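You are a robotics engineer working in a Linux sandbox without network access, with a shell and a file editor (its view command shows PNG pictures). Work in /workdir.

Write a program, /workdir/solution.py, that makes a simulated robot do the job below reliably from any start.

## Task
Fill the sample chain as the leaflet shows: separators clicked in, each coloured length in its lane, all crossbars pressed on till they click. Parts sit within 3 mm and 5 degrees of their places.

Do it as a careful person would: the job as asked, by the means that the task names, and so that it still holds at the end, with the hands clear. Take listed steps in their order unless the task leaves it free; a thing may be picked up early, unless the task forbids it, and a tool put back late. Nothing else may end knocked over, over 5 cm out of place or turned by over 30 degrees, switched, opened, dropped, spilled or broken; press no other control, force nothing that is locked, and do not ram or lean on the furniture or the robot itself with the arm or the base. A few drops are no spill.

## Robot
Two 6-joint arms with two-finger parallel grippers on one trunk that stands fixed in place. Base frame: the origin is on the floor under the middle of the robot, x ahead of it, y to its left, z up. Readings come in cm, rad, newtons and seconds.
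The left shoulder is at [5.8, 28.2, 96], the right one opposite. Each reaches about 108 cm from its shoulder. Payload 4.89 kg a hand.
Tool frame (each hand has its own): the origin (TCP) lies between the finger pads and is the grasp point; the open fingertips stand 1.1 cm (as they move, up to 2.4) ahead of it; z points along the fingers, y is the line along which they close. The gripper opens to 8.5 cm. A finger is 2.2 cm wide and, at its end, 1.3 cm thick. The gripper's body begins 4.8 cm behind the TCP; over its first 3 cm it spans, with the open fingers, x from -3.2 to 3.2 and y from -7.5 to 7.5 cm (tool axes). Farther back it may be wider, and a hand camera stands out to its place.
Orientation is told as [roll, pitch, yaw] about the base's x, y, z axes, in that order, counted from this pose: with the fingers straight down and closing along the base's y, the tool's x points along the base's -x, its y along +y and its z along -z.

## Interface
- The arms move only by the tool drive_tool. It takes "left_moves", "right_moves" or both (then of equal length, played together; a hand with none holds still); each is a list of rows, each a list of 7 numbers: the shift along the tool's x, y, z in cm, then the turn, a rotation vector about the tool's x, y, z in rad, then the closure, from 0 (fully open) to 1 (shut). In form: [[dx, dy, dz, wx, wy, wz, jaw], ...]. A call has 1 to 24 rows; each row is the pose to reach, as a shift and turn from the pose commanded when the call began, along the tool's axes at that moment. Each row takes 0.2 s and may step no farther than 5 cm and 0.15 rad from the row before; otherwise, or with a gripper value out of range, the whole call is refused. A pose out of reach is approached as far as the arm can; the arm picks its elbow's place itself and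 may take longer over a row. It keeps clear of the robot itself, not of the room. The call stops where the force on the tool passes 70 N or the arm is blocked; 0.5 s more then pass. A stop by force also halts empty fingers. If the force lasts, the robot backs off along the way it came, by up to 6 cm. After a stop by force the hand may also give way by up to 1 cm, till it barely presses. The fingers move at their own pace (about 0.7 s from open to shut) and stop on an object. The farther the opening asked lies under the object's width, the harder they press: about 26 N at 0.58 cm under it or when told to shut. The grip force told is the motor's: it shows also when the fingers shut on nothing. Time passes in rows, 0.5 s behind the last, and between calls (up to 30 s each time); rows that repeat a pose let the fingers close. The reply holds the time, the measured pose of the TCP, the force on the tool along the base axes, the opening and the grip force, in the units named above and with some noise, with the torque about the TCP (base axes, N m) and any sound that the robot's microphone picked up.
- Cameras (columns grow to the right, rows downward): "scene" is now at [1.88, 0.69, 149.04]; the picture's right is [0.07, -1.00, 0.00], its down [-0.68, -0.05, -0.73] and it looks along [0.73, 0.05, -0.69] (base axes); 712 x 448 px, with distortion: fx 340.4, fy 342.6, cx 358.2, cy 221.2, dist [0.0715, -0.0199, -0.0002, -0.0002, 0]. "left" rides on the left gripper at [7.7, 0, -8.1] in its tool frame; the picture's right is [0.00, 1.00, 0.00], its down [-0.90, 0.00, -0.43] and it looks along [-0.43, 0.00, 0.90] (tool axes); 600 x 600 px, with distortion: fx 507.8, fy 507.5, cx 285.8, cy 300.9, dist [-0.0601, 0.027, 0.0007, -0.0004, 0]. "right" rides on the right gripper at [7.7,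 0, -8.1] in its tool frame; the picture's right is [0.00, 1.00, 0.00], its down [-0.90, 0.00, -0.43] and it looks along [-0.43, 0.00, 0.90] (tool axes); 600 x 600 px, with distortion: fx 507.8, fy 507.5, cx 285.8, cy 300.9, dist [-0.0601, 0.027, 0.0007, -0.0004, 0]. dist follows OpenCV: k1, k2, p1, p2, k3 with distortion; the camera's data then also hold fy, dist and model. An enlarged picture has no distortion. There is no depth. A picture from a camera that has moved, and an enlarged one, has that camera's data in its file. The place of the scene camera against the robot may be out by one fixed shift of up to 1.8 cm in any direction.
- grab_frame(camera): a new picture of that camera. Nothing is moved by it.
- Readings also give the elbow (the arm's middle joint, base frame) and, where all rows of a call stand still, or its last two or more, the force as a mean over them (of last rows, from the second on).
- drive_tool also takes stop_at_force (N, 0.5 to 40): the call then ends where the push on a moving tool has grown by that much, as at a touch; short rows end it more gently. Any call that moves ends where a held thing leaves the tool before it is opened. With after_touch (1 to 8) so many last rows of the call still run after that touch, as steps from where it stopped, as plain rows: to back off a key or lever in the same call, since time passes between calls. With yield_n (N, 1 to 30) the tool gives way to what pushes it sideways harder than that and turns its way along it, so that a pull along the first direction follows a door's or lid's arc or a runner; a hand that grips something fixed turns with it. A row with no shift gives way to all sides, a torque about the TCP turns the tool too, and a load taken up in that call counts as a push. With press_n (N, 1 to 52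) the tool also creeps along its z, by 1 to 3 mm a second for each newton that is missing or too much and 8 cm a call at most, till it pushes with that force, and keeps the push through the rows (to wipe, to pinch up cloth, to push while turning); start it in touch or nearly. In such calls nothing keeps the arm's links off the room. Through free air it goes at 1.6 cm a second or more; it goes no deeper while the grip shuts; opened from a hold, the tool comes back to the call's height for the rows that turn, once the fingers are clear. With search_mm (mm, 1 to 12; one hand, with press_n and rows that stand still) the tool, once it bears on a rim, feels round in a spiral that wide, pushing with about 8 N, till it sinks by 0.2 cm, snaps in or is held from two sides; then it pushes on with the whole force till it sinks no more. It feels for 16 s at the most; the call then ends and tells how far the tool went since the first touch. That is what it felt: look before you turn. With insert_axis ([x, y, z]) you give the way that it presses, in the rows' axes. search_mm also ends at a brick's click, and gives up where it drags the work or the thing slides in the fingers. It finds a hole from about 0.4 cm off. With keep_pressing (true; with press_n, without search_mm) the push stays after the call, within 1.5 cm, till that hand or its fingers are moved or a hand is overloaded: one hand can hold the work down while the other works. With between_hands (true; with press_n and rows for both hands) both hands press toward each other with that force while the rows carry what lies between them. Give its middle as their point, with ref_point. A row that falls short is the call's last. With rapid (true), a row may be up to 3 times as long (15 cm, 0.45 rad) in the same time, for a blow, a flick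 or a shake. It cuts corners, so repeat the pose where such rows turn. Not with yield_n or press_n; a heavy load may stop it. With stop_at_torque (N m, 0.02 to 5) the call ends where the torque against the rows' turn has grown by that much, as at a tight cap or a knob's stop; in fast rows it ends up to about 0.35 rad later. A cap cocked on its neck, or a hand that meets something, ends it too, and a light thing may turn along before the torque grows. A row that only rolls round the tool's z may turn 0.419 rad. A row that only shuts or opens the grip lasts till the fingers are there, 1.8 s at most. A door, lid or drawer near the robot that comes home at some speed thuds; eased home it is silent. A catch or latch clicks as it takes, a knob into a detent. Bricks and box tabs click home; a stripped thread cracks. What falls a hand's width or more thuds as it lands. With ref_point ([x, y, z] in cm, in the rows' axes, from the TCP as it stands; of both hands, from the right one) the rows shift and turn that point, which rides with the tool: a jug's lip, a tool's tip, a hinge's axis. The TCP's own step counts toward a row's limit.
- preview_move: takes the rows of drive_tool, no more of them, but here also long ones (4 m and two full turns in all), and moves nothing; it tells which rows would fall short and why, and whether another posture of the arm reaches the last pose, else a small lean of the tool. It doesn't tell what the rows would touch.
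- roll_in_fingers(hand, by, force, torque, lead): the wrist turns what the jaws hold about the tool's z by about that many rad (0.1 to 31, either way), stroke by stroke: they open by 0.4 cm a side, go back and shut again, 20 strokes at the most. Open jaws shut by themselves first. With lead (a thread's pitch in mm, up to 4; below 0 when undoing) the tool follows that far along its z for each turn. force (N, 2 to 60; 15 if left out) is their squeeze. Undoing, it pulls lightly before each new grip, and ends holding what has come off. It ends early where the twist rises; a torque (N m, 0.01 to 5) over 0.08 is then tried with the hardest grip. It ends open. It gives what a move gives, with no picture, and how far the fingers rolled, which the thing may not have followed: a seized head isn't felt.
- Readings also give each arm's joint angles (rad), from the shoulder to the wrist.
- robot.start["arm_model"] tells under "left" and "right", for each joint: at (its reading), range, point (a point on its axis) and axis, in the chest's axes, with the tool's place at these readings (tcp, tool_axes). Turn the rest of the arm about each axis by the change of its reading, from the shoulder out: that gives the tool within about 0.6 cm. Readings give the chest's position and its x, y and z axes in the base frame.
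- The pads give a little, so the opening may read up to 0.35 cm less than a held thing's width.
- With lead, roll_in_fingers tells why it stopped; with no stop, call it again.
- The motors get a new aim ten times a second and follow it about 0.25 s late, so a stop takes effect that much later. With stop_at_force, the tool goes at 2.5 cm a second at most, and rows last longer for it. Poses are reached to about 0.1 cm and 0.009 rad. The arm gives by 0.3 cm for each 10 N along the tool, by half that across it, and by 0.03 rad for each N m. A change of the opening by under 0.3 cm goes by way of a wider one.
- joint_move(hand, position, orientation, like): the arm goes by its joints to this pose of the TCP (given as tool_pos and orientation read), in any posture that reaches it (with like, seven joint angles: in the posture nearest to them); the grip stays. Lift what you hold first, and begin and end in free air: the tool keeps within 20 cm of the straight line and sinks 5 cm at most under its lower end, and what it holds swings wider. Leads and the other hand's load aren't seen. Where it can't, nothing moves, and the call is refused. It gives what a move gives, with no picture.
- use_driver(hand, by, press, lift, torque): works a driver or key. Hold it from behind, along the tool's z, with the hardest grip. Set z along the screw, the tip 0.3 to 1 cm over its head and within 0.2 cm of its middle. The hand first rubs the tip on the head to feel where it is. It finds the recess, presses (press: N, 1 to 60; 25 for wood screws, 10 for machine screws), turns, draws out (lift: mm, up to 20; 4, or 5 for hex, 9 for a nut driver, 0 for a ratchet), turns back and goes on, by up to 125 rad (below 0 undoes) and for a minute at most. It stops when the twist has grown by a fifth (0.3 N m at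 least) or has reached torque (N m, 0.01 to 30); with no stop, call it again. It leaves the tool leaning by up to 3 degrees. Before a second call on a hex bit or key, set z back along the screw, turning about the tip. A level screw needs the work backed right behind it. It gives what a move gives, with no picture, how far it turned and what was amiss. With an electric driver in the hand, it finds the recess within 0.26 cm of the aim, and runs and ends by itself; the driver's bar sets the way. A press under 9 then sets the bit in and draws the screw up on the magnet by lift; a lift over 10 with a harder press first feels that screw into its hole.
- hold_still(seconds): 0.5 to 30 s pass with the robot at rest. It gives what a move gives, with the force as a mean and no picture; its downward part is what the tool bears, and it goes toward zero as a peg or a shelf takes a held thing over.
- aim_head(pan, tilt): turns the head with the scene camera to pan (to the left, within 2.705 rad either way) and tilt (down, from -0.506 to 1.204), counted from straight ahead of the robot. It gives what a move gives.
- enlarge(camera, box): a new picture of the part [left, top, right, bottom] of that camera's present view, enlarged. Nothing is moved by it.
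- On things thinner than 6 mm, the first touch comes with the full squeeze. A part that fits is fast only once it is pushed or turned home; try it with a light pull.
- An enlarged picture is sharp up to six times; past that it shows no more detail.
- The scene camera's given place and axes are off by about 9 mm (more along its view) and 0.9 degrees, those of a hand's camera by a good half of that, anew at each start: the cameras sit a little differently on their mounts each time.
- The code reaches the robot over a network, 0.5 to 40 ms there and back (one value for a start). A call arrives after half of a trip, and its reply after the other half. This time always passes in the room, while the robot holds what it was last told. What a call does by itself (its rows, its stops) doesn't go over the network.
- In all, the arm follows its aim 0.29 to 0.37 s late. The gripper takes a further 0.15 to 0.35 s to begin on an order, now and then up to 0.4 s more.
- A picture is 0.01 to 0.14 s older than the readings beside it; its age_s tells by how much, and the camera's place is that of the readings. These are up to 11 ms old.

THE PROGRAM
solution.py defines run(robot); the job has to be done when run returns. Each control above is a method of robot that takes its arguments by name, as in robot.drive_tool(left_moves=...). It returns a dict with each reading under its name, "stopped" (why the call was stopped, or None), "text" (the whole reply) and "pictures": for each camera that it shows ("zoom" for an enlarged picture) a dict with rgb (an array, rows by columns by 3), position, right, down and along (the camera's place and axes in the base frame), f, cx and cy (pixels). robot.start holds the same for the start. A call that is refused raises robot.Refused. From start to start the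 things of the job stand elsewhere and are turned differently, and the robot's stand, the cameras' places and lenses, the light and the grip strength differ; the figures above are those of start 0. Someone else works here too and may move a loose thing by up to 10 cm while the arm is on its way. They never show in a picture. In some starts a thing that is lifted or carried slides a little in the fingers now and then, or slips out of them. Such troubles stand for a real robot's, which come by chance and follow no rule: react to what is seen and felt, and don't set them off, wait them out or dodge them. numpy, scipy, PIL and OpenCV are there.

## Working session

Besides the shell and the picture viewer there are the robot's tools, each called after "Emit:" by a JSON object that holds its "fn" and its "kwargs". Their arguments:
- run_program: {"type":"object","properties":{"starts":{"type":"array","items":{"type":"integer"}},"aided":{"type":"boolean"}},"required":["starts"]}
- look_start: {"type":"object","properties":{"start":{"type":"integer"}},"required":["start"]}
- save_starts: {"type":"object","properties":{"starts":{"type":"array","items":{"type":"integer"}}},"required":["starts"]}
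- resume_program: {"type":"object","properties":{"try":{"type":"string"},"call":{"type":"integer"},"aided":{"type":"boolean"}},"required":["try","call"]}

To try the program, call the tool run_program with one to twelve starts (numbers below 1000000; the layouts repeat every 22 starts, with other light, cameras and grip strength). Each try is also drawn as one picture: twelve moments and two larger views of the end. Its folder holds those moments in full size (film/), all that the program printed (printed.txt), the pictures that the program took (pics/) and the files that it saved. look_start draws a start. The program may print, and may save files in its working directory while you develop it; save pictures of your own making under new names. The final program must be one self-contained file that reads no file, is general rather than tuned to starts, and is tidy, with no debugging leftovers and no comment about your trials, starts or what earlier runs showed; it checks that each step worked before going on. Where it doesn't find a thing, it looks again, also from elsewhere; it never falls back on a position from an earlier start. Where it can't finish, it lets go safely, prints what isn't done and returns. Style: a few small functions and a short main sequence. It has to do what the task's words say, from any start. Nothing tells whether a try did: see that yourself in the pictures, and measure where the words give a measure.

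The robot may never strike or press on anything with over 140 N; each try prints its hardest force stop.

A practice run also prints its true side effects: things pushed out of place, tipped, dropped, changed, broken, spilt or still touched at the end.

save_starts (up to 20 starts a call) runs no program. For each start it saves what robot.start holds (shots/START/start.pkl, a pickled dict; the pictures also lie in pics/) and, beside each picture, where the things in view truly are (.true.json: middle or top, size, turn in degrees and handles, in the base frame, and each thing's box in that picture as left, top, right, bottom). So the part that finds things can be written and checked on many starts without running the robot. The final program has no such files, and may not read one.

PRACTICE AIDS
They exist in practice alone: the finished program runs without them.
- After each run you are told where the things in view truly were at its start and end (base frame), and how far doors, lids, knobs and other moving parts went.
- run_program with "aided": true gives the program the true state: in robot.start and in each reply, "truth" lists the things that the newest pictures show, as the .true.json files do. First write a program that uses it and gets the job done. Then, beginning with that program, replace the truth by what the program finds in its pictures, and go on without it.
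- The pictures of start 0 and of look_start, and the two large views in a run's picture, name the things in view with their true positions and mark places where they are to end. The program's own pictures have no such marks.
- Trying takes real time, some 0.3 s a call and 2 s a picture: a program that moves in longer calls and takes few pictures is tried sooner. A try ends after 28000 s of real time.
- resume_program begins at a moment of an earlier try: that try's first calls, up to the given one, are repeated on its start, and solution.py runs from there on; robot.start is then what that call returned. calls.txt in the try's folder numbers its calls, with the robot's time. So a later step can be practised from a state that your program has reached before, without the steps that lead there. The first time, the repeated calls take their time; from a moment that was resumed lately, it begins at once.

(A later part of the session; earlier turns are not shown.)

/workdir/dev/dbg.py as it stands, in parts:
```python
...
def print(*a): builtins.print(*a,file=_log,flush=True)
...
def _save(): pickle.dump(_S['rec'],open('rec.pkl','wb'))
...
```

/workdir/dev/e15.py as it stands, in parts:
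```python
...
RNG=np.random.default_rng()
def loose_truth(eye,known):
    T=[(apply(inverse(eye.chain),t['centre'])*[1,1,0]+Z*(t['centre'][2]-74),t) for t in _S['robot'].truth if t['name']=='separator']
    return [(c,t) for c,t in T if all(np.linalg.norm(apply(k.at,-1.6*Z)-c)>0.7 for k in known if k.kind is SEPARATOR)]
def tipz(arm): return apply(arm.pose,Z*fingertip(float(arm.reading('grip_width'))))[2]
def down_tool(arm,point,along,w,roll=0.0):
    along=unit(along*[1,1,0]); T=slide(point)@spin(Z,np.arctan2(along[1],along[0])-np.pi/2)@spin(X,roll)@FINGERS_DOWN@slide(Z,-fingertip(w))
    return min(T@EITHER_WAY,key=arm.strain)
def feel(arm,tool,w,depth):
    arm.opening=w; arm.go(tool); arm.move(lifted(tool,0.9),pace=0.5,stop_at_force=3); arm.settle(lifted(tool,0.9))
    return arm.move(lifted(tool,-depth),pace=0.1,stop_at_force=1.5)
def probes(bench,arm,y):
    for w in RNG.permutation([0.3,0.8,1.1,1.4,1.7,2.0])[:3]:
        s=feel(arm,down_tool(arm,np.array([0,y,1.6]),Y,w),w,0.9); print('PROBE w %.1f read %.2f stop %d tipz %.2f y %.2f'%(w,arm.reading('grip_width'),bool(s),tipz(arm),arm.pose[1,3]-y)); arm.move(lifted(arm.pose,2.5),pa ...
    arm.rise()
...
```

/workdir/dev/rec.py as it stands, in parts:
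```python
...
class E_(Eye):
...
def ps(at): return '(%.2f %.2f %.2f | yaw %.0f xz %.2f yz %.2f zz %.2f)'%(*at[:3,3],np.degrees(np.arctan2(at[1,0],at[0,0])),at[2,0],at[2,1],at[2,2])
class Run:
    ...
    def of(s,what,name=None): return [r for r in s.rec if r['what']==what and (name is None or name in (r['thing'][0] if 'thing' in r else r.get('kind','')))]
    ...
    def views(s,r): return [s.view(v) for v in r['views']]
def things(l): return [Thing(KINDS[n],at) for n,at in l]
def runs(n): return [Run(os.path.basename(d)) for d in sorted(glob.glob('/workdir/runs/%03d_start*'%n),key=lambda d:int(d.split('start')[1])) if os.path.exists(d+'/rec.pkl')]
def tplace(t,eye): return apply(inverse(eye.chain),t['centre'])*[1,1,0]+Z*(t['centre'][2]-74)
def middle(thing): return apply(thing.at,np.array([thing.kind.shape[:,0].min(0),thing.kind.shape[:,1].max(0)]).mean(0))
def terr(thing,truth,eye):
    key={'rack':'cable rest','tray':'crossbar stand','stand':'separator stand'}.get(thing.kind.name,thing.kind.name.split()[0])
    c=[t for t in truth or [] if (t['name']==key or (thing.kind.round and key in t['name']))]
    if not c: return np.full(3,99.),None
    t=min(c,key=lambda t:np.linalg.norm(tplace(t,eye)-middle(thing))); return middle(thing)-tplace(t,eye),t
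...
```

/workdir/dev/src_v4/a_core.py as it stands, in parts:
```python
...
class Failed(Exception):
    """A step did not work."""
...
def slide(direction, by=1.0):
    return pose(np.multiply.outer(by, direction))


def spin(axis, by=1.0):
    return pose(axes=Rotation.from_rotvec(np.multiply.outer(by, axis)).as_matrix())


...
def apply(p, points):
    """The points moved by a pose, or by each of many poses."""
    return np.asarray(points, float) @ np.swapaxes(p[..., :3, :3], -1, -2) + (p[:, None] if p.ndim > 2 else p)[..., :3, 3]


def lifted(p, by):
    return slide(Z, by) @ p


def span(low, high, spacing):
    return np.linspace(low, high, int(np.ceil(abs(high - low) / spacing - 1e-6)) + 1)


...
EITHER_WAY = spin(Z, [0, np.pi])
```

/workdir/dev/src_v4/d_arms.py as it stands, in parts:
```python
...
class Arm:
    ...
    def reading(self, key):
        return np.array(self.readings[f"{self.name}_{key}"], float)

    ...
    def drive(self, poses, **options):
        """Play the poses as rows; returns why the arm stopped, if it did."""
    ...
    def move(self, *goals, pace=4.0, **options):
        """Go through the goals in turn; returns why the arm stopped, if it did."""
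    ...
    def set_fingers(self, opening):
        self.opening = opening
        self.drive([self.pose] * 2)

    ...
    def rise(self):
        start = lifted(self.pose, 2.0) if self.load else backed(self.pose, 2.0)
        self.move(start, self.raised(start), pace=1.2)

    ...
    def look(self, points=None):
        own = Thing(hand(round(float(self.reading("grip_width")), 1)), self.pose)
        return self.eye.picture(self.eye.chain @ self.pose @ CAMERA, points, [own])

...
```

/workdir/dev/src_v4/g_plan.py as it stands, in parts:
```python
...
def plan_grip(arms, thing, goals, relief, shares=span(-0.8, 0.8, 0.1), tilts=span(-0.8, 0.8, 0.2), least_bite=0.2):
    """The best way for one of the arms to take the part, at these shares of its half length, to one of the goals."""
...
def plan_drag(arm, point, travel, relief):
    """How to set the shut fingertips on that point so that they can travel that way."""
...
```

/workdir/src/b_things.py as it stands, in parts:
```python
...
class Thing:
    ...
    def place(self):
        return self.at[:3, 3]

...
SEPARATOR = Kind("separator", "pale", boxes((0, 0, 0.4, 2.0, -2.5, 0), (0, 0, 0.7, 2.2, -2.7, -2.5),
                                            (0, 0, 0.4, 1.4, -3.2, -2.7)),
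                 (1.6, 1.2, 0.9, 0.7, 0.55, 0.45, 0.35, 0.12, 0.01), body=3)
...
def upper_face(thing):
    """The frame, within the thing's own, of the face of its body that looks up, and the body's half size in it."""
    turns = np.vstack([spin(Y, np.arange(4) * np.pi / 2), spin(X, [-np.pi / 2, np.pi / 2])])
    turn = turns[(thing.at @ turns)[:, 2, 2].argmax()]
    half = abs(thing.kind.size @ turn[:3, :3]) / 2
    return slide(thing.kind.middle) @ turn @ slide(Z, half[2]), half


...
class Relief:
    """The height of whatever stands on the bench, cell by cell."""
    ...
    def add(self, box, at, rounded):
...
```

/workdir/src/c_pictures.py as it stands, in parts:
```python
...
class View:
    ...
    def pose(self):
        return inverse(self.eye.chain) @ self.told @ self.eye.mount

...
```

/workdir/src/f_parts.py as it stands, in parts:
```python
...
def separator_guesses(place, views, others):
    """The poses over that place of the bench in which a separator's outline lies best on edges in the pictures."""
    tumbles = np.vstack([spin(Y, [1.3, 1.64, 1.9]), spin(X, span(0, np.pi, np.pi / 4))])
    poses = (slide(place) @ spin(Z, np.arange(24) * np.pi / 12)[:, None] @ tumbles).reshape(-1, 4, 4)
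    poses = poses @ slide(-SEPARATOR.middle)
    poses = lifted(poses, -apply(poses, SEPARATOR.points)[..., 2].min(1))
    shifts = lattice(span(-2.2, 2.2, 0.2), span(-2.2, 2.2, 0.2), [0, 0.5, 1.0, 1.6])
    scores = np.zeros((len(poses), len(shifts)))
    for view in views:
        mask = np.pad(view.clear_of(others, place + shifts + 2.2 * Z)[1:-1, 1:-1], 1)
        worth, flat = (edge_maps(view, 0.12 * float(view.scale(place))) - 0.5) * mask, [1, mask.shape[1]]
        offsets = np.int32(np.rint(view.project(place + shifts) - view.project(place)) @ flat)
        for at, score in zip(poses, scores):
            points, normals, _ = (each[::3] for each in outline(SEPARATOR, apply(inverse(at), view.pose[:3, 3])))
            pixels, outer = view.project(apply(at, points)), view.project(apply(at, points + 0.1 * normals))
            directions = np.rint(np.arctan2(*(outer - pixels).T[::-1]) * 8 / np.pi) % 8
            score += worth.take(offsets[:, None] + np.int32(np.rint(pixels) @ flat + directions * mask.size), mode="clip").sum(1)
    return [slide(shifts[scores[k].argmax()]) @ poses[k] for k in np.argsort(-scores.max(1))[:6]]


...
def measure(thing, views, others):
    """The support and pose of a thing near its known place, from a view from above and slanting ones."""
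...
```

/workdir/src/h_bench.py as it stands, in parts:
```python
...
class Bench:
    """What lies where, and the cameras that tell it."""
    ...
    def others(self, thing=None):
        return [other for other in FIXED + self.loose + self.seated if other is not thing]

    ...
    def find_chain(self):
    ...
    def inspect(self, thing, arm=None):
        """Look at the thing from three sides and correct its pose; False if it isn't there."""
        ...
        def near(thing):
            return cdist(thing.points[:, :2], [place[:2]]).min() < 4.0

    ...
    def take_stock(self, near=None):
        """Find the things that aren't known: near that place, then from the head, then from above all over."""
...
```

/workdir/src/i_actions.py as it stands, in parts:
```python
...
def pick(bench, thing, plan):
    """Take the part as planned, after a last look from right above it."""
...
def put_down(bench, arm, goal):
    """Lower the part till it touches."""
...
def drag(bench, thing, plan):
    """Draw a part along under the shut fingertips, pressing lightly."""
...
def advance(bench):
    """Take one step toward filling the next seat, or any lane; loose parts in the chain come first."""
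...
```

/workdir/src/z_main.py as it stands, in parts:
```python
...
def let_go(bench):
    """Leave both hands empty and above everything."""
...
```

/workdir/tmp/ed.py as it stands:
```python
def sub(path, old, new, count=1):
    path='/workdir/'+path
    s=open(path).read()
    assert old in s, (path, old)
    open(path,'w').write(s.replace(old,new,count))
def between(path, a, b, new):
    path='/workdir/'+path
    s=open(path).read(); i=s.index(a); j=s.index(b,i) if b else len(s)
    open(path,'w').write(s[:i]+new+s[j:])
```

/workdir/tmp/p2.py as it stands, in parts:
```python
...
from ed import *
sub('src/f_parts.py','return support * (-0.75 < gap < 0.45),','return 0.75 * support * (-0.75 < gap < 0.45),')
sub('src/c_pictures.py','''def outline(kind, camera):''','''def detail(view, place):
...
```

```bash
cd /workdir; for s in 25 26 29; do echo "== $s"; sed -n '/forced drop/,$p' runs/019_start$s/log.txt | grep -E "forced|candidate|measure . separator|FINDER|find " | sed -e 's/| yaw 0 xz 0.00 yz 0.00 zz 1.00//' | cut -c1-150 | head -42; done
```

```text
== 25
 #316 forced drop row 9 of 11 at [-2.5  -5.66 10.64]
#327 find separator x1
  candidate 1.15 (-1.40 8.30 2.80 )
 #333 measure l separator sup 0.69 (-2.55 7.79 1.31 | yaw -3 xz -1.00 yz 0.01 zz -0.06) moved 1.95 2.4s T:err [0.07 0.01 0.11] yaw -85.0 tilt 94
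  candidate 0.81 (-2.30 -8.70 2.80 )
 #342 measure r separator sup 0.00 (-2.45 -7.23 2.32 | yaw 175 xz 0.00 yz 0.99 zz -0.13) moved 1.55 2.5s T:err [-0.07  0.02  0.13] yaw 85.0 tilt 107
  candidate 0.73 (9.60 -19.10 2.80 )
 #350 measure r separator sup 0.00 (6.93 -15.62 0.98 | yaw 127 xz -1.00 yz 0.05 zz 0.07) moved 4.75 2.4s T:err [ 9.46 -8.39 -1.53] yaw 85.0 tilt 107
#356 find separator x1
  candidate 0.07 (-2.50 -10.70 2.80 )
  candidate 0.02 (-10.10 -19.60 2.80 )
  candidate 0.02 (7.00 -18.40 2.80 )
#364 find separator x1
  candidate 0.82 (0.40 28.90 2.80 )
 #372 measure l separator sup 0.00 (0.78 28.80 2.70 | yaw 4 xz -0.05 yz 0.02 zz 1.00) moved 0.40 4.1s T:err [ 4.33 -0.47 -1.19] yaw -99.0 tilt 0
  candidate 0.77 (1.40 34.80 2.80 )
 #380 measure l separator sup 0.00 (1.91 33.95 3.28 | yaw 7 xz -0.04 yz 0.04 zz 1.00) moved 1.10 3.6s T:err [ 4.6  -0.9  -0.62] yaw -99.0 tilt 0
  candidate 0.60 (-1.90 8.20 2.80 )
 #388 measure l separator sup 0.69 (-2.58 7.80 1.31 | yaw -5 xz -1.00 yz 0.01 zz -0.05) moved 1.69 4.2s T:err [0.04 0.02 0.09] yaw -85.0 tilt 94
#394 find separator x1
  candidate 0.10 (24.00 -38.10 2.80 )
  candidate 0.06 (28.00 -36.40 2.80 )
  candidate 0.01 (5.50 -34.70 2.80 )
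#401 find separator x1
  candidate 0.92 (1.40 33.80 2.80 )
 #409 measure l separator sup 0.00 (1.59 34.32 3.19 | yaw -174 xz -0.02 yz 0.01 zz 1.00) moved 0.68 4.0s T:err [ 4.39 -0.59 -0.71] yaw -99.0 tilt 0
  candidate 0.88 (0.50 28.10 2.80 )
 #417 measure l separator sup 0.00 (1.05 28.39 3.36 | yaw -177 xz 0.05 yz -0.06 zz 1.00) moved 0.84 4.1s T:err [ 4.6  -0.82 -0.53] yaw -99.0 tilt 0
  candidate 0.40 (-11.40 40.40 2.80 )
 #425 measure l separator sup 0.24 (-11.91 38.39 0.10 | yaw -4 xz -0.99 yz -0.01 zz -0.10) moved 3.41 4.2s T:err [-3.08  2.54 -2.04] yaw -99.0 tilt 0
FINDER calls 111 missing 1 unknown [(array([-2.64, -8.9 ,  2.4 ]), 107)]
 #435 measure r separator sup 0.53 (-2.44 -7.35 1.84 | yaw 175 xz -0.00 yz 0.97 zz -0.26) moved 2.66 4.9s T:err [-0.05 -0.06 -0.14] yaw 85.0 tilt 107
 #464 forced drop row 1 of 9 at [-4.02 20.99 10.55]
#475 find separator x1
  candidate 1.40 (-4.90 23.70 2.80 )
 #483 measure l separator sup 0.65 (-4.10 22.97 0.20 | yaw 156 xz -1.00 yz -0.01 zz -0.06) moved 2.81 3.5s T:err [0.11 0.02 0.01] yaw 54.0 tilt 94
  candidate 0.83 (0.40 29.00 2.80 )
  candidate 0.73 (1.40 34.80 2.80 )
FINDER calls 21 missing 0 unknown []
 #495 forced drop row 8 of 13 at [-0.52  1.23 10.55]
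#506 find separator x1
  candidate 1.30 (-3.40 8.40 2.80 )
== 26
 #354 forced drop row 6 of 12 at [ 1.    4.46 10.39]
#365 find separator x1
  candidate 0.99 (12.50 -18.00 2.80 )
 #375 measure r separator sup 0.29 (12.40 -18.48 1.37 | yaw 61 xz -0.99 yz -0.02 zz 0.11) moved 1.51 3.8s T:err [ 13.  -17.1  -0.1] yaw -91.0 tilt 94
  candidate 0.90 (-12.20 0.80 2.80 )
 #385 measure l separator sup 0.18 (-15.92 2.58 -0.03 | yaw 170 xz -1.00 yz -0.01 zz 0.04) moved 5.00 3.7s T:err [-13.18   5.35  -1.4 ] yaw -91.0 tilt
  candidate 0.80 (-0.70 -2.60 2.80 )
 #393 measure l separator sup 0.66 (-2.69 -2.75 1.30 | yaw 7 xz -1.00 yz -0.01 zz -0.05) moved 2.49 3.8s T:err [ 0.05 -0.01  0.08] yaw -91.0 tilt 94
#398 find separator x1
  candidate 1.06 (-6.50 31.00 2.80 )
 #406 measure l separator sup 0.00 (-5.72 30.78 3.57 | yaw -175 xz 0.01 yz -0.03 zz 1.00) moved 1.12 3.2s T:err [-4.43 -0.09 -0.33] yaw -87.0 tilt 0
  candidate 0.96 (3.30 31.60 2.80 )
 #414 measure l separator sup 0.00 (3.39 31.28 3.57 | yaw 5 xz -0.05 yz 0.04 zz 1.00) moved 0.84 4.2s T:err [ 4.6   0.4  -0.32] yaw -87.0 tilt 0
  candidate 0.56 (23.80 3.70 2.80 )
 #420 measure l separator sup 0.00 (21.04 5.59 0.97 | yaw -16 xz -0.99 yz 0.05 zz -0.15) moved 3.81 5.1s T:err [21.84  3.99 -1.29] yaw 90.0 tilt 112
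#426 find separator x1
  candidate 0.91 (-0.90 -3.60 2.80 )
 #435 measure l separator sup 0.70 (-2.71 -2.77 1.24 | yaw 27 xz -1.00 yz -0.03 zz -0.05) moved 2.53 4.0s T:err [ 0.03 -0.03  0.02] yaw -91.0 tilt 94
  candidate 0.31 (-3.50 -2.10 2.80 )
 #443 measure l separator sup 0.51 (-1.10 -1.30 1.14 | yaw -78 xz -1.00 yz -0.02 zz -0.08) moved 3.03 3.7s T:err [ 0.01 -0.13 -0.02] yaw -91.0 tilt 94
  candidate 0.30 (0.60 -1.00 2.80 )
FINDER calls 91 missing 0 unknown [(array([0.78, 1.62, 2.5 ]), 112)]
 #472 forced drop row 11 of 13 at [-2.63 -5.42 10.43]
#482 find separator x3
  candidate 1.54 (-3.70 -0.30 2.80 )
 #489 measure l separator sup 0.63 (-3.61 0.52 1.80 | yaw -95 xz -1.00 yz 0.00 zz -0.03) moved 1.30 3.4s T:err [ 0.03 -0.02  0.04] yaw -177.0 tilt 90
  candidate 0.98 (-1.50 -2.40 2.80 )
 #497 measure l separator sup 0.00 (-2.63 -2.77 1.26 | yaw 25 xz -1.00 yz -0.03 zz -0.06) moved 1.94 4.0s T:err [ 0.11 -0.03  0.06] yaw -91.0 tilt 94
  candidate 0.79 (0.50 1.20 2.80 )
 #505 measure l separator sup 0.52 (0.81 2.80 1.73 | yaw -178 xz -0.02 yz 0.85 zz -0.52) moved 1.95 4.4s T:err [ 0.07 -0.19  0.07] yaw 90.0 tilt 112
  candidate 0.72 (2.20 -5.80 2.80 )
 #514 measure r separator sup 0.00 (2.98 -5.37 1.07 | yaw 147 xz -0.99 yz 0.09 zz -0.14) moved 1.95 3.7s T:err [-1.18  0.27 -1.42] yaw -90.0 tilt 0
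  candidate 0.52 (-4.50 -3.20 2.80 )
 #525 measure l separator sup 0.00 (-5.50 -5.36 1.80 | yaw -175 xz -0.97 yz 0.03 zz 0.25) moved 2.58 2.6s T:err [-2.81 -2.64  0.1 ] yaw -91.0 tilt 94
#531 find separator x1
  candidate 1.47 (-3.40 0.00 2.80 )
 #541 measure l separator sup 0.42 (-3.42 -1.97 2.05 | yaw -111 xz -1.00 yz -0.03 zz 0.06) moved 2.10 2.4s T:err [-0.01  0.69  0.16] yaw -177.0 tilt 9
  candidate 1.29 (-3.40 -44.00 2.80 )
 #549 measure r separator sup 0.00 (-5.60 -46.20 3.15 | yaw 150 xz 0.00 yz 0.00 zz 1.00) moved 3.13 2.4s T:err [ -8.18 -40.52  -1.15] yaw -90.0 tilt 0
  candidate 1.25 (-9.20 -37.40 2.80 )
 #557 measure r separator sup 0.42 (-10.48 -33.80 1.13 | yaw 147 xz -1.00 yz 0.00 zz 0.00) moved 4.17 3.8s T:err [-13.73 -29.57  -1.57] yaw -90.0 tilt
#564 find separator x1
== 29
 #309 forced drop row 11 of 14 at [ 2.72 -5.69 10.38]
#319 find separator x2
  candidate 1.14 (1.00 -8.60 2.80 )
 #326 measure l separator sup 0.68 (2.57 -8.47 1.32 | yaw 126 xz -1.00 yz 0.06 zz -0.03) moved 2.16 3.1s T:err [-0.08  0.16  0.07] yaw -81.0 tilt 94
  candidate 0.86 (2.40 1.70 2.80 )
 #334 measure l separator sup 0.50 (3.92 1.56 1.12 | yaw 149 xz -0.98 yz -0.15 zz -0.09) moved 2.27 2.4s T:err [ 1.22  1.55 -1.23] yaw -96.0 tilt 66
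  candidate 0.14 (4.00 -8.60 2.80 )
  candidate 0.14 (2.40 -1.30 2.80 )
FINDER calls 27 missing 0 unknown [(array([2.7 , 1.61, 2.5 ]), 66)]
 #360 forced drop row 0 of 12 at [-2.39 26.28 10.56]
#367 find stand x1
  candidate 0.88 (1.50 33.50 0.60 | yaw 33 xz 0.00 yz 0.00 zz 1.00)
  candidate 0.03 (8.50 38.50 0.60 | yaw 37 xz 0.00 yz 0.00 zz 1.00)
  candidate 0.00 (-12.00 -43.50 0.60 | yaw 8 xz 0.00 yz 0.00 zz 1.00)
#379 find separator x3
  candidate 1.29 (-2.00 31.30 2.80 )
 #387 measure l separator sup 0.60 (-0.93 29.76 2.08 | yaw 34 xz 0.00 yz 1.00 zz -0.04) moved 2.01 4.0s T:err [-0.22  0.26  0.24] yaw -55.0 tilt 76
  candidate 1.25 (-10.50 10.00 2.80 )
 #395 measure l separator sup 0.00 (-8.03 11.73 3.77 | yaw 172 xz 0.00 yz -0.02 zz 1.00) moved 3.16 3.7s T:err [-10.73  10.16  -0.32] yaw -96.0 tilt 6
  candidate 1.04 (-11.00 7.00 2.80 )
 #403 measure l separator sup 0.00 (-10.47 4.29 0.13 | yaw -33 xz -0.99 yz 0.06 zz -0.08) moved 3.84 4.4s T:err [-11.58   2.68  -2.24] yaw -96.0 tilt 
  candidate 1.01 (-10.90 13.00 2.80 )
 #411 measure l separator sup 0.00 (-10.31 11.31 2.07 | yaw 161 xz -0.98 yz -0.06 zz 0.17) moved 1.93 3.6s T:err [-11.43   9.71  -0.71] yaw -96.0 tilt
  candidate 0.94 (-3.80 33.70 2.80 )
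 #419 measure l separator sup 0.00 (-2.68 32.18 3.29 | yaw 39 xz 0.05 yz 0.51 zz 0.86) moved 1.95 3.9s T:err [-1.53  2.04  0.02] yaw -55.0 tilt 76
#424 find separator x2
  candidate 1.43 (-2.00 30.70 2.80 )
 #432 measure l separator sup 0.00 (-1.38 30.45 2.85 | yaw -148 xz 0.03 yz 0.66 zz 0.75) moved 0.67 4.2s T:err [ 0.77 -1.29 -0.24] yaw -55.0 tilt 76
  candidate 1.16 (-0.60 35.40 2.80 )
 #440 measure l separator sup 0.00 (-0.86 37.45 3.05 | yaw -150 xz -0.02 yz 0.67 zz 0.74) moved 2.08 5.1s T:err [ 1.32  5.71 -0.04] yaw -55.0 tilt 76
  candidate 1.14 (-4.00 33.00 2.80 )
 #448 measure l separator sup 0.12 (-4.27 29.72 1.09 | yaw 34 xz -0.14 yz 0.99 zz -0.01) moved 3.71 4.4s T:err [-3.56  0.22 -0.79] yaw -55.0 tilt 76
  candidate 1.10 (-0.60 28.00 2.80 )
 #456 measure l separator sup 0.00 (-1.36 30.37 2.79 | yaw -148 xz 0.02 yz 0.62 zz 0.78) moved 2.49 4.1s T:err [ 0.77 -1.3  -0.37] yaw -55.0 tilt 76
#459 find separator x2
  candidate 1.10 (0.40 -8.00 2.80 )
 #466 measure l separator sup 0.68 (2.56 -8.46 1.37 | yaw 115 xz -0.99 yz 0.14 zz -0.04) moved 2.63 3.2s T:err [-0.08  0.18  0.14] yaw -81.0 tilt 94
  candidate 0.93 (-0.70 -5.20 2.80 )
 #474 measure l separator sup 0.00 (0.29 -5.93 1.19 | yaw -154 xz -0.98 yz -0.10 zz -0.18) moved 2.03 3.6s T:err [-1.25 -0.12 -1.23] yaw -90.0 tilt 0
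  candidate 0.87 (2.50 1.70 2.80 )
 #482 measure l separator sup 0.41 (2.61 1.55 1.01 | yaw -7 xz -0.00 yz 0.08 zz -1.00) moved 1.80 3.9s T:err [-0.06  0.07  0.1 ] yaw -96.0 tilt 66
  candidate 0.30 (3.00 -9.50 2.80 )
```

```bash
cd /workdir; cat tmp/s3.py; cat tmp/f4.py | cut -c1-200; python3 tmp/s3.py "[('019_start25',342,8),('019_start26',505,8),('019_start29',482,8),('019_start29',387,8)]"
```

```text
exec(open('/workdir/dev/rec.py').read())
ims=[]
for name,n,cm in eval(sys.argv[1]):
    R=Run(name); r=next(r for r in R.rec if r['n']==n and r['what'] in('pick','measure')); vs=R.views(r); O=things(r['others']); k=KINDS[r['thing'][0]]
    t=Thing(k,r['result'][1]); print(name,n,'old',r['result'][0],ps(t.at),terr(t,r['truth'],vs[0].eye))
    if r['what']=='measure': s,at=measure(Thing(k,r['thing'][1]),vs,O); t=Thing(k,at); print('  new',s,ps(at),[round(grooves(max((at,at@slide(Z,-.6)@spin(X,np.pi)),key=lambda p:p[2,2]),v),3) for v in vs])
    for v in vs:
        m=v.clear_of(O,t.points[::8]+.3*Z); ims.append(lab(crop(v,middle(t),cm,300,draw(v,[t],np.uint8(v.rgb*(0.6+0.4*m[...,None])))),'%s %d'%(name[9:],n)))
sheet(ims,5)
exec(open('/workdir/dev/rec.py').read()); cv2.setNumThreads(1)
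exec('def cases'+open('/workdir/tmp/f1.py').read().split('def cases')[1].split("if __name__")[0])
def same(a,b): return min(abs(apply(a,SEPARATOR.points)-apply(b@s,SEPARATOR.points)).max() for s in EITHER_WAY)
rng=np.random.default_rng(0); part=int(sys.argv[1]); n={}
for k,(R,r,vs,O,L) in enumerate(cases('lost')):
    c,t=L[0]; n[R.name]=n.get(R.name,0)+(t['tilt']==94)
    if k%2!=part or (t['tilt']==94 and n[R.name]>5): continue
    t0=time.time(); s,at=measure_separator(slide(c+rng.uniform(-1,1,3)+1.6*Z),vs,O); dt=time.time()-t0
    s0,a0=measure_separator(slide(c+[0,4.8*rng.choice([-1,1]),1.6]),vs,O+[Thing(SEPARATOR,r['free'][1])])
    print(R.name[9:],r['n'],'tilt',t['tilt'],'got %.0f'%np.degrees(np.arccos(at[2,2])),'sup %.2f'%s,'err',apply(at,SEPARATOR.middle)-c,'diff %.2f'%same(at,r['free'][1]),'%.1fs'%dt,'empty %.2f'%s0,'BAD
019_start25 342 old 0.0 (-2.45 -7.23 2.32 | yaw 175 xz 0.00 yz 0.99 zz -0.13) (array([-0.07,  0.02,  0.13]), {'name': 'separator', 'centre': [75.9, -3.9, 76.4], 'size': [2.2, 0.7, 3.2], 'yaw': 85.0, 'tilt': 107, 'foot_top_z': [74.9, 77.9]})
  new 0.0 (-2.45 -7.23 2.32 | yaw 175 xz 0.00 yz 0.99 zz -0.13) [0.0, 0.004, 0.0]
019_start26 505 old 0.5235029176891564 (0.81 2.80 1.73 | yaw -178 xz -0.02 yz 0.85 zz -0.52) (array([ 0.07, -0.19,  0.07]), {'name': 'separator', 'centre': [74.3, 6.6, 76.5], 'size': [2.2, 0.7, 3.2], 'yaw': 90.0, 'tilt': 112, 'foot_top_z': [74.9, 78.1]})
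  new 0.5235029176891564 (0.81 2.80 1.73 | yaw -178 xz -0.02 yz 0.85 zz -0.52) [0.0, 0.001, 0.0]
019_start29 482 old 0.4082380217814314 (2.61 1.55 1.01 | yaw -7 xz -0.00 yz 0.08 zz -1.00) (array([-0.06,  0.07,  0.1 ]), {'name': 'separator', 'centre': [76.2, 16.7, 76.5], 'size': [2.2, 0.7, 3.2], 'yaw': -96.0, 'tilt': 66, 'foot_top_z': [74.8, 78.1]})
  new 0.4082380217814314 (2.61 1.55 1.01 | yaw -7 xz -0.00 yz 0.08 zz -1.00) [0.003, 0.001, 0.003]
019_start29 387 old 0.5990803778250614 (-0.93 29.76 2.08 | yaw 34 xz 0.00 yz 1.00 zz -0.04) (array([-0.22,  0.26,  0.24]), {'name': 'separator', 'centre': [71.8, 45.9, 75.9], 'size': [2.2, 0.7, 3.2], 'yaw': -55.0, 'tilt': 76, 'foot_top_z': [74.5, 77.4]})
  new 0.5990803778250614 (-0.93 29.76 2.08 | yaw 34 xz 0.00 yz 1.00 zz -0.04) [0.0, 0.0, 0.001]
```

View /workdir/tmp/v.png

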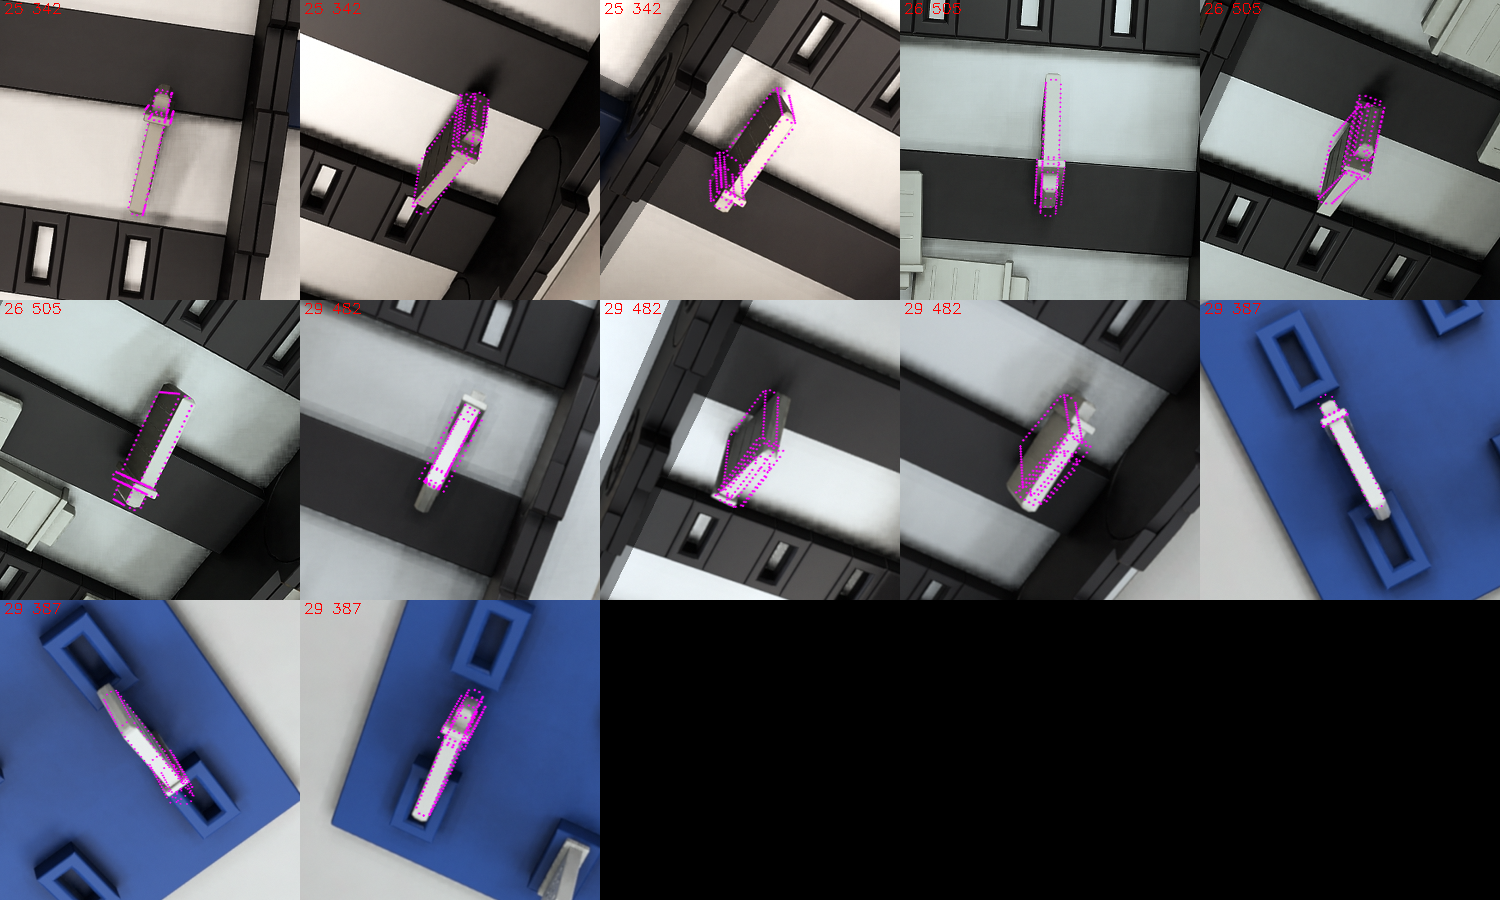

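```bash
cd /workdir; cp -r src dev/src_v5; cat > tmp/g1.py <<'EOF'
exec(open('/workdir/dev/rec.py').read()); cv2.setNumThreads(1)
part=int(sys.argv[1]); mode=sys.argv[2]; k=0; seen=set()
for R in runs(19):
    first=min([r['n'] for r in R.of('changes')] or [1e9])
    for r in R.of('measure','separator'):
        if r['n']<first: continue
        eye=E_('',r['views'][0]['chain'],None,None); O=things(r['others']); q=Thing(SEPARATOR,r['thing'][1]); e,t=terr(q,r['truth'],eye)
        true=t is not None and np.linalg.norm(e[:2])<2.0
        c=tplace(t,eye) if t else None
        if true and any(o.kind is SEPARATOR and np.linalg.norm(middle(o)-c)<0.7 for o in O): true=False
        if (mode=='true')!=true: continue
        key=(R.name,tuple(np.round(c if true else q.place/2)),true)
        if key in seen: continue
        seen.add(key); k+=1
        if k%2!=part or (mode!='true' and k%6>1): continue
        vs=R.views(r); t0=time.time(); s,at=measure(q,vs,O); dt=time.time()-t0
        if true: print(R.name[9:],r['n'],'c',c,'tilt',t['tilt'],'got %.0f'%np.degrees(np.arccos(at[2,2])),'xz %.2f'%at[2,0],'sup %.2f (was %.2f)'%(s,r['result'][0]),'err',apply(at,SEPARATOR.middle)-c,'%.1fs'%dt,'BAD'*int(s<.47 or np.linalg.norm(apply(at,SEPARATOR.middle)-c)>.25 or abs(np.degrees(np.arccos(at[2,2]))-t['tilt'])>8),flush=True)
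        else: print(R.name[9:],r['n'],'empty sup %.2f (was %.2f)'%(s,r['result'][0]),ps(at),'BAD'*int(s>.45),flush=True)
EOF
python3 - <<'EOF'
exec(open('/workdir/tmp/ed.py').read())
sub('src/f_parts.py',"spin(X, span(0, np.pi, np.pi / 4))])","spin(X, span(0, np.pi, np.pi / 12))])")
EOF
(python3 tmp/g1.py 0 true > tmp/o0 2>&1 & python3 tmp/g1.py 1 true > tmp/o1 2>&1; wait); cat tmp/o0 tmp/o1 | sort | cut -c1-150
```

```text
23 426 c [-1.1  -7.89  1.3 ] tilt 94 got 93 xz -1.00 sup 0.64 (was 0.64) err [-0.02  0.03 -0.  ] 8.3s 
23 482 c [13.31 21.38  0.3 ] tilt 94 got 94 xz -1.00 sup 0.62 (was 0.62) err [ 0.09 -0.13  0.03] 5.6s 
23 558 c [ 5.41 27.88  0.3 ] tilt 94 got 91 xz -1.00 sup 0.63 (was 0.63) err [ 0.09 -0.1   0.04] 11.5s 
23 594 c [ 9.31 17.88  0.7 ] tilt 69 got 70 xz -0.94 sup 0.53 (was 0.53) err [ 0.03 -0.04  0.03] 10.9s 
25 342 c [-2.52 -8.83  2.4 ] tilt 107 got 105 xz -0.00 sup 0.52 (was 0.00) err [-0.07 -0.05  0.11] 12.1s 
25 483 c [-5.5  23.89  0.3 ] tilt 94 got 94 xz -1.00 sup 0.65 (was 0.65) err [0.11 0.02 0.01] 12.2s 
25 512 c [-3.22  7.8   1.7 ] tilt 106 got 106 xz -0.96 sup 0.58 (was 0.58) err [ 0.1   0.03 -0.05] 11.8s 
25 540 c [-5.29 21.29  0.4 ] tilt 94 got 95 xz -0.99 sup 0.65 (was 0.65) err [ 0.12 -0.    0.05] 11.0s 
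26 489 c [-3.53 -1.06  1.8 ] tilt 90 got 92 xz -1.00 sup 0.63 (was 0.63) err [ 0.03 -0.02  0.04] 11.7s 
26 497 c [-1.14 -2.77  1.3 ] tilt 94 got 94 xz -1.00 sup 0.00 (was 0.00) err [ 0.11 -0.03  0.06] 10.3s BAD
26 505 c [0.78 1.62 2.5 ] tilt 112 got 112 xz 0.01 sup 0.57 (was 0.52) err [ 0.04 -0.04 -0.1 ] 10.8s 
26 693 c [1.5  7.32 1.7 ] tilt 106 got 105 xz -0.96 sup 0.61 (was 0.61) err [-0.01 -0.05  0.01] 11.0s 
26 883 c [-5.62 26.95  1.3 ] tilt 75 got 76 xz 0.00 sup 0.60 (was 0.51) err [ 0.06 -0.11 -0.1 ] 10.3s 
29 326 c [ 1.07 -8.89  1.3 ] tilt 94 got 92 xz -1.00 sup 0.68 (was 0.68) err [-0.08  0.16  0.07] 11.2s 
29 334 c [2.7  1.61 2.5 ] tilt 66 got 66 xz 0.00 sup 0.62 (was 0.50) err [-0.07  0.12  0.1 ] 9.4s 
29 387 c [-1.61 30.82  1.9 ] tilt 76 got 74 xz -0.00 sup 0.63 (was 0.60) err [-0.06  0.03 -0.08] 11.0s 
29 584 c [-1.11  0.52  3.2 ] tilt 0 got 0 xz -0.00 sup 0.60 (was 0.60) err [-0.05  0.05 -0.05] 9.2s 
29 654 c [1.52 8.41 1.3 ] tilt 94 got 93 xz -1.00 sup 0.63 (was 0.63) err [-0.06  0.07  0.01] 7.3s 
30 385 c [0.76 1.6  1.7 ] tilt 108 got 108 xz -0.95 sup 0.57 (was 0.57) err [-0.08 -0.01 -0.01] 6.4s 
30 472 c [ 2.72 11.51  1.9 ] tilt 94 got 94 xz -1.00 sup 0.61 (was 0.61) err [-0.08  0.02 -0.01] 8.5s 
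30 558 c [ 7.94 34.23  0.7 ] tilt 108 got 107 xz -0.96 sup 0.57 (was 0.57) err [-0.06  0.02 -0.02] 4.3s 
30 677 c [ 0.83 -7.94  1.3 ] tilt 94 got 93 xz -1.00 sup 0.65 (was 0.65) err [ 0.07 -0.05  0.  ] 4.9s 
30 736 c [-0.85  5.6   2.7 ] tilt 93 got 92 xz -0.00 sup 0.57 (was 0.57) err [-0.09 -0.03 -0.16] 3.9s 
34 359 c [ 4.18 19.71  0.9 ] tilt 108 got 108 xz -0.92 sup 0.55 (was 0.55) err [-0.07 -0.04 -0.04] 4.0s 
34 406 c [-1.32 22.91  1.1 ] tilt 92 got 92 xz -0.00 sup 0.64 (was 0.57) err [-0.1   0.01 -0.16] 3.2s 
34 447 c [2.99 9.01 1.6 ] tilt 78 got 83 xz -0.99 sup 0.60 (was 0.60) err [-0.08 -0.01  0.09] 3.8s 
35 380 c [ 0.42 -0.13  2.7 ] tilt 93 got 93 xz 0.01 sup 0.61 (was 0.61) err [ 0.09 -0.04 -0.16] 2.9s 
35 457 c [ 0.64 11.17  3.2 ] tilt 0 got 2 xz -0.01 sup 0.56 (was 0.57) err [ 0.09  0.07 -0.02] 3.0s 
35 487 c [ 1.16 24.47  1.3 ] tilt 76 got 75 xz -0.00 sup 0.62 (was 0.61) err [ 0.09  0.02 -0.07] 2.9s 
35 524 c [-2.95 20.28  1.1 ] tilt 92 got 91 xz 0.01 sup 0.61 (was 0.61) err [ 0.12  0.06 -0.15] 3.0s 
36 339 c [11.14 17.53  0.3 ] tilt 94 got 93 xz -1.00 sup 0.69 (was 0.69) err [0.07 0.02 0.  ] 3.1s 
36 347 c [1.28 8.79 1.3 ] tilt 94 got 94 xz -0.99 sup 0.63 (was 0.63) err [ 0.04 -0.    0.07] 2.9s 
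36 392 c [2.53 0.38 3.2 ] tilt 0 got 0 xz 0.01 sup 0.55 (was 0.54) err [ 0.06 -0.02 -0.05] 2.9s 
36 429 c [ 7.56 21.05  0.3 ] tilt 94 got 93 xz -1.00 sup 0.63 (was 0.63) err [ 0.08 -0.05  0.02] 2.9s 
36 483 c [ 5.28 23.77  0.7 ] tilt 94 got 93 xz -0.93 sup 0.65 (was 0.65) err [ 0.07 -0.01 -0.07] 2.9s 
37 364 c [9.03 6.92 0.3 ] tilt 94 got 94 xz -1.00 sup 0.62 (was 0.62) err [0.11 0.04 0.01] 2.9s 
37 411 c [-0.98  8.99  1.6 ] tilt 79 got 77 xz -0.98 sup 0.56 (was 0.56) err [0.06 0.   0.  ] 3.0s 
37 457 c [ 1.66 -7.94  1.3 ] tilt 94 got 93 xz -1.00 sup 0.62 (was 0.62) err [-0.04  0.05  0.03] 2.9s 
37 468 c [-2.35 -3.01  1.5 ] tilt 80 got 85 xz -1.00 sup 0.64 (was 0.64) err [ 0.1  -0.   -0.05] 3.3s 
37 498 c [ 7.78 27.42  2.2 ] tilt 0 got 3 xz -0.04 sup 0.55 (was 0.55) err [-0.03  0.09 -0.03] 3.0s 
38 364 c [-2.36  6.38  2.6 ] tilt 90 got 90 xz 0.00 sup 0.63 (was 0.63) err [ 0.01  0.09 -0.11] 3.2s 
38 401 c [-0.82 34.27  0.9 ] tilt 94 got 93 xz -1.00 sup 0.68 (was 0.68) err [ 0.    0.01 -0.  ] 2.9s 
38 481 c [ 1.21 -8.45  1.3 ] tilt 94 got 93 xz -1.00 sup 0.62 (was 0.62) err [0.05 0.01 0.  ] 3.0s 
38 528 c [-6.21 35.88  1.2 ] tilt 79 got 78 xz -0.98 sup 0.65 (was 0.65) err [-0.07  0.06 -0.  ] 3.0s 
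38 701 c [0.64 7.57 2.4 ] tilt 73 got 72 xz 0.01 sup 0.61 (was 0.45) err [ 0.02  0.07 -0.15] 3.0s 
38 840 c [ 0.75 14.77  2.6 ] tilt 0 got 0 xz 0.00 sup 0.60 (was 0.60) err [-0.04  0.05 -0.05] 3.0s 
```

```bash
cd /workdir
python3 - <<'EOF'
s=open('/workdir/dev/e15.py').read()
head=s[:s.index('def probes')]
open('/workdir/dev/e16.py','w').write(head+'''
def where(arm,near):
    arm.look(); return min(loose_truth(arm.eye,[]),key=lambda p:np.linalg.norm(p[0][:2]-near[:2]),default=(np.zeros(3),{'tilt':-1}))
def lift_test(arm,label,P,w,asked,near,info):
    arm.opening=asked; arm.drive([P]*3); w1=float(arm.reading('grip_width')); g1=float(arm.reading('grip_force')); z1=tipz(arm); F=arm.reading('wrist_force')
    s1=arm.move(lifted(P,1.0),pace=0.25); L1=where(arm,near)
    s2=arm.move(lifted(P,5.5),pace=1.2); s3=arm.move(slide(Y,9)@lifted(P,5.5),lifted(P,5.5),pace=3.6) if L1[0][2]>1.8 else None; L=where(arm,near)
    print('TRIAL %s %s%s %s tipz %.2f Fz %.1f w %.2f %.2f grip %.1f %.1f low %s %s high %s %s'%(label,'UP' if L1[0][2]>1.8 else 'no','+HELD' if L[0][2]>4 else '',info,z1,F[2],w1,arm.reading('grip_width'),g1,arm.reading('grip_force'),L1[0],L1[1]['tilt'],L[0],L[1]['tilt']),s1,s2,s3)
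    arm.move(lifted(P,0.9),pace=0.6,stop_at_force=2); arm.move(lifted(P,0.15),pace=0.15,stop_at_force=1.5); arm.set_fingers(w+0.2); arm.move(lifted(P,2),pace=1); arm.rise()
def foot_trial(arm,th,delta,up):
    foot=apply(th.at,-2.6*Z); foot[2]=1.6; w=2.9; tool=down_tool(arm,foot+0.3*th.at[:3,2]*[1,1,0],th.at[:3,1],w)
    feel(arm,tool,w,0.45); z0=tipz(arm)
    lift_test(arm,'foot d%.2f u%.2f'%(delta,up),lifted(arm.pose,up),w,2.2-delta,foot,'at %s z0 %.2f'%(foot[:2],z0))
def length_trial(arm,th,delta,roll):
    mid=apply(th.at,-1.6*Z); mid[2]=1.3; w=3.7; out=-th.at[:3,2]
    tool=down_tool(arm,mid,out,w,roll)
    feel(arm,tool,w,0.6); z0=tipz(arm)
    lift_test(arm,'length d%.2f r%.2f'%(delta,roll),arm.pose,w,3.2-delta,mid,'at %s z0 %.2f'%(mid[:2],z0))
def pivot_trial(arm,th,y,squeeze):
    mid=apply(th.at,-1.6*Z); s=-np.sign(th.at[0,2]); near=s*mid[0]-1.6-0.45; w=round(6.3-near,1)
    tool=down_tool(arm,np.array([s*(near+w/2),y,1.0]),X,w); st=feel(arm,tool,w,0.4); z0=tipz(arm); P=lifted(arm.pose,0.08)
    arm.move(P); st2=arm.move(slide(X,s*(2.3-near))@P,pace=0.15,stop_at_force=3); Q=arm.pose; pad=s*Q[0,3]-w/2; F0=arm.reading('wrist_force')
    out=[]
    for angles in (span(0,0.5,0.06),span(0.55,1.05,0.06)):
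        s3=arm.drive([slide([s*(3.2-(3.2-squeeze)*np.cos(a)),0,3.1*np.sin(a)])@Q for a in angles]+[]); L=where(arm,mid); out.append((L[0],L[1]['tilt'],arm.reading('wrist_force'),s3))
    s4=arm.move(slide([s*3.1,0,2.6])@Q,pace=0.15,stop_at_force=2); pad2=s*arm.pose[0,3]-w/2; L=where(arm,mid)
    arm.move(slide(X,-0.8*s)@arm.pose,pace=0.2); arm.move(lifted(arm.pose,3),pace=1); L2=where(arm,mid); arm.rise()
    print('TRIAL pivot sq%.2f'%squeeze,'w',w,'z0 %.2f stop %d pad %.2f'%(z0,bool(st2),pad),F0,out,'end pad %.2f'%pad2,bool(s4),L[0],L[1]['tilt'],'free',L2[0],L2[1]['tilt'])
def bring(bench,arm,th,offset,target,tol):
    for k in range(4):
        if not bench.inspect(th,arm): raise Failed('not found')
        if abs(th.at[2,2])>0.2 or th.place[2]>1.5: raise Failed('not flat')
        off=target(-np.sign(th.at[0,2]))-apply(th.at,offset*Z)[0]
        if abs(off)<tol: return
        p=plan_drag(arm,(th.at@upper_face(th)[0])[:3,3],off*X,Relief(bench.others(th)))
        if not p.arm: print('no drag'); return
        drag(bench,th,p)
def gap_trials(bench):
    y=float(RNG.choice([-8.4,-2.8,2.8,8.4])); th=next(t for t in bench.loose if t.kind is SEPARATOR); side=RNG.choice([-1,1])
    goal=slide([-0.6*side,y,1.1])@spin(Z,RNG.uniform(-.15,.15))@spin(Y,0.3*side)@slide(Z,3.2)
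    plan=plan_grip(bench.arms,th,goal@EITHER_WAY,Relief(bench.others(th)),[0],span(-0.4,0.4,0.2)); arm=pick(bench,th,plan); put_down(bench,arm,plan.goal); th=bench.loose[-1]
    th.at=slide([0.8*side,y,3.0])
    trials=[('f',d,u) for d,u in((0.08,0.04),(0.15,0.0),(0.15,0.06),(0.25,0.02))]+[('l',0.15,0.1),('l',0.3,0.1),('l',0.2,0.14)]
    for k in RNG.permutation(len(trials)):
        how,a,b=trials[k]
        if how=='f': bring(bench,arm,th,-2.6,lambda s:0,3.0); foot_trial(arm,th,a,b)
        else: bring(bench,arm,th,-1.6,lambda s:1.3*s,0.2); length_trial(arm,th,a,b)
    bring(bench,arm,th,-1.6,lambda s:2.4*s,0.6); pivot_trial(arm,th,y,RNG.choice([0.08,0.2]))
    th.at=slide(apply(th.at,-1.6*Z)*[0,1,0]+[-4*np.sign(th.at[0,2]),0,4]); th.measured=False
    for k in range(5):
        if not bench.seated: advance(bench)
def experiment(robot):
    bench=Bench(robot); bench.find_chain(); bench.take_stock(); _save()
    try: gap_trials(bench)
    except Failed as e: print('part failed',e)
    let_go(bench)
''')
EOF
python3 dev/mk.py dev/e16.py
```

```text
1606 lines
```

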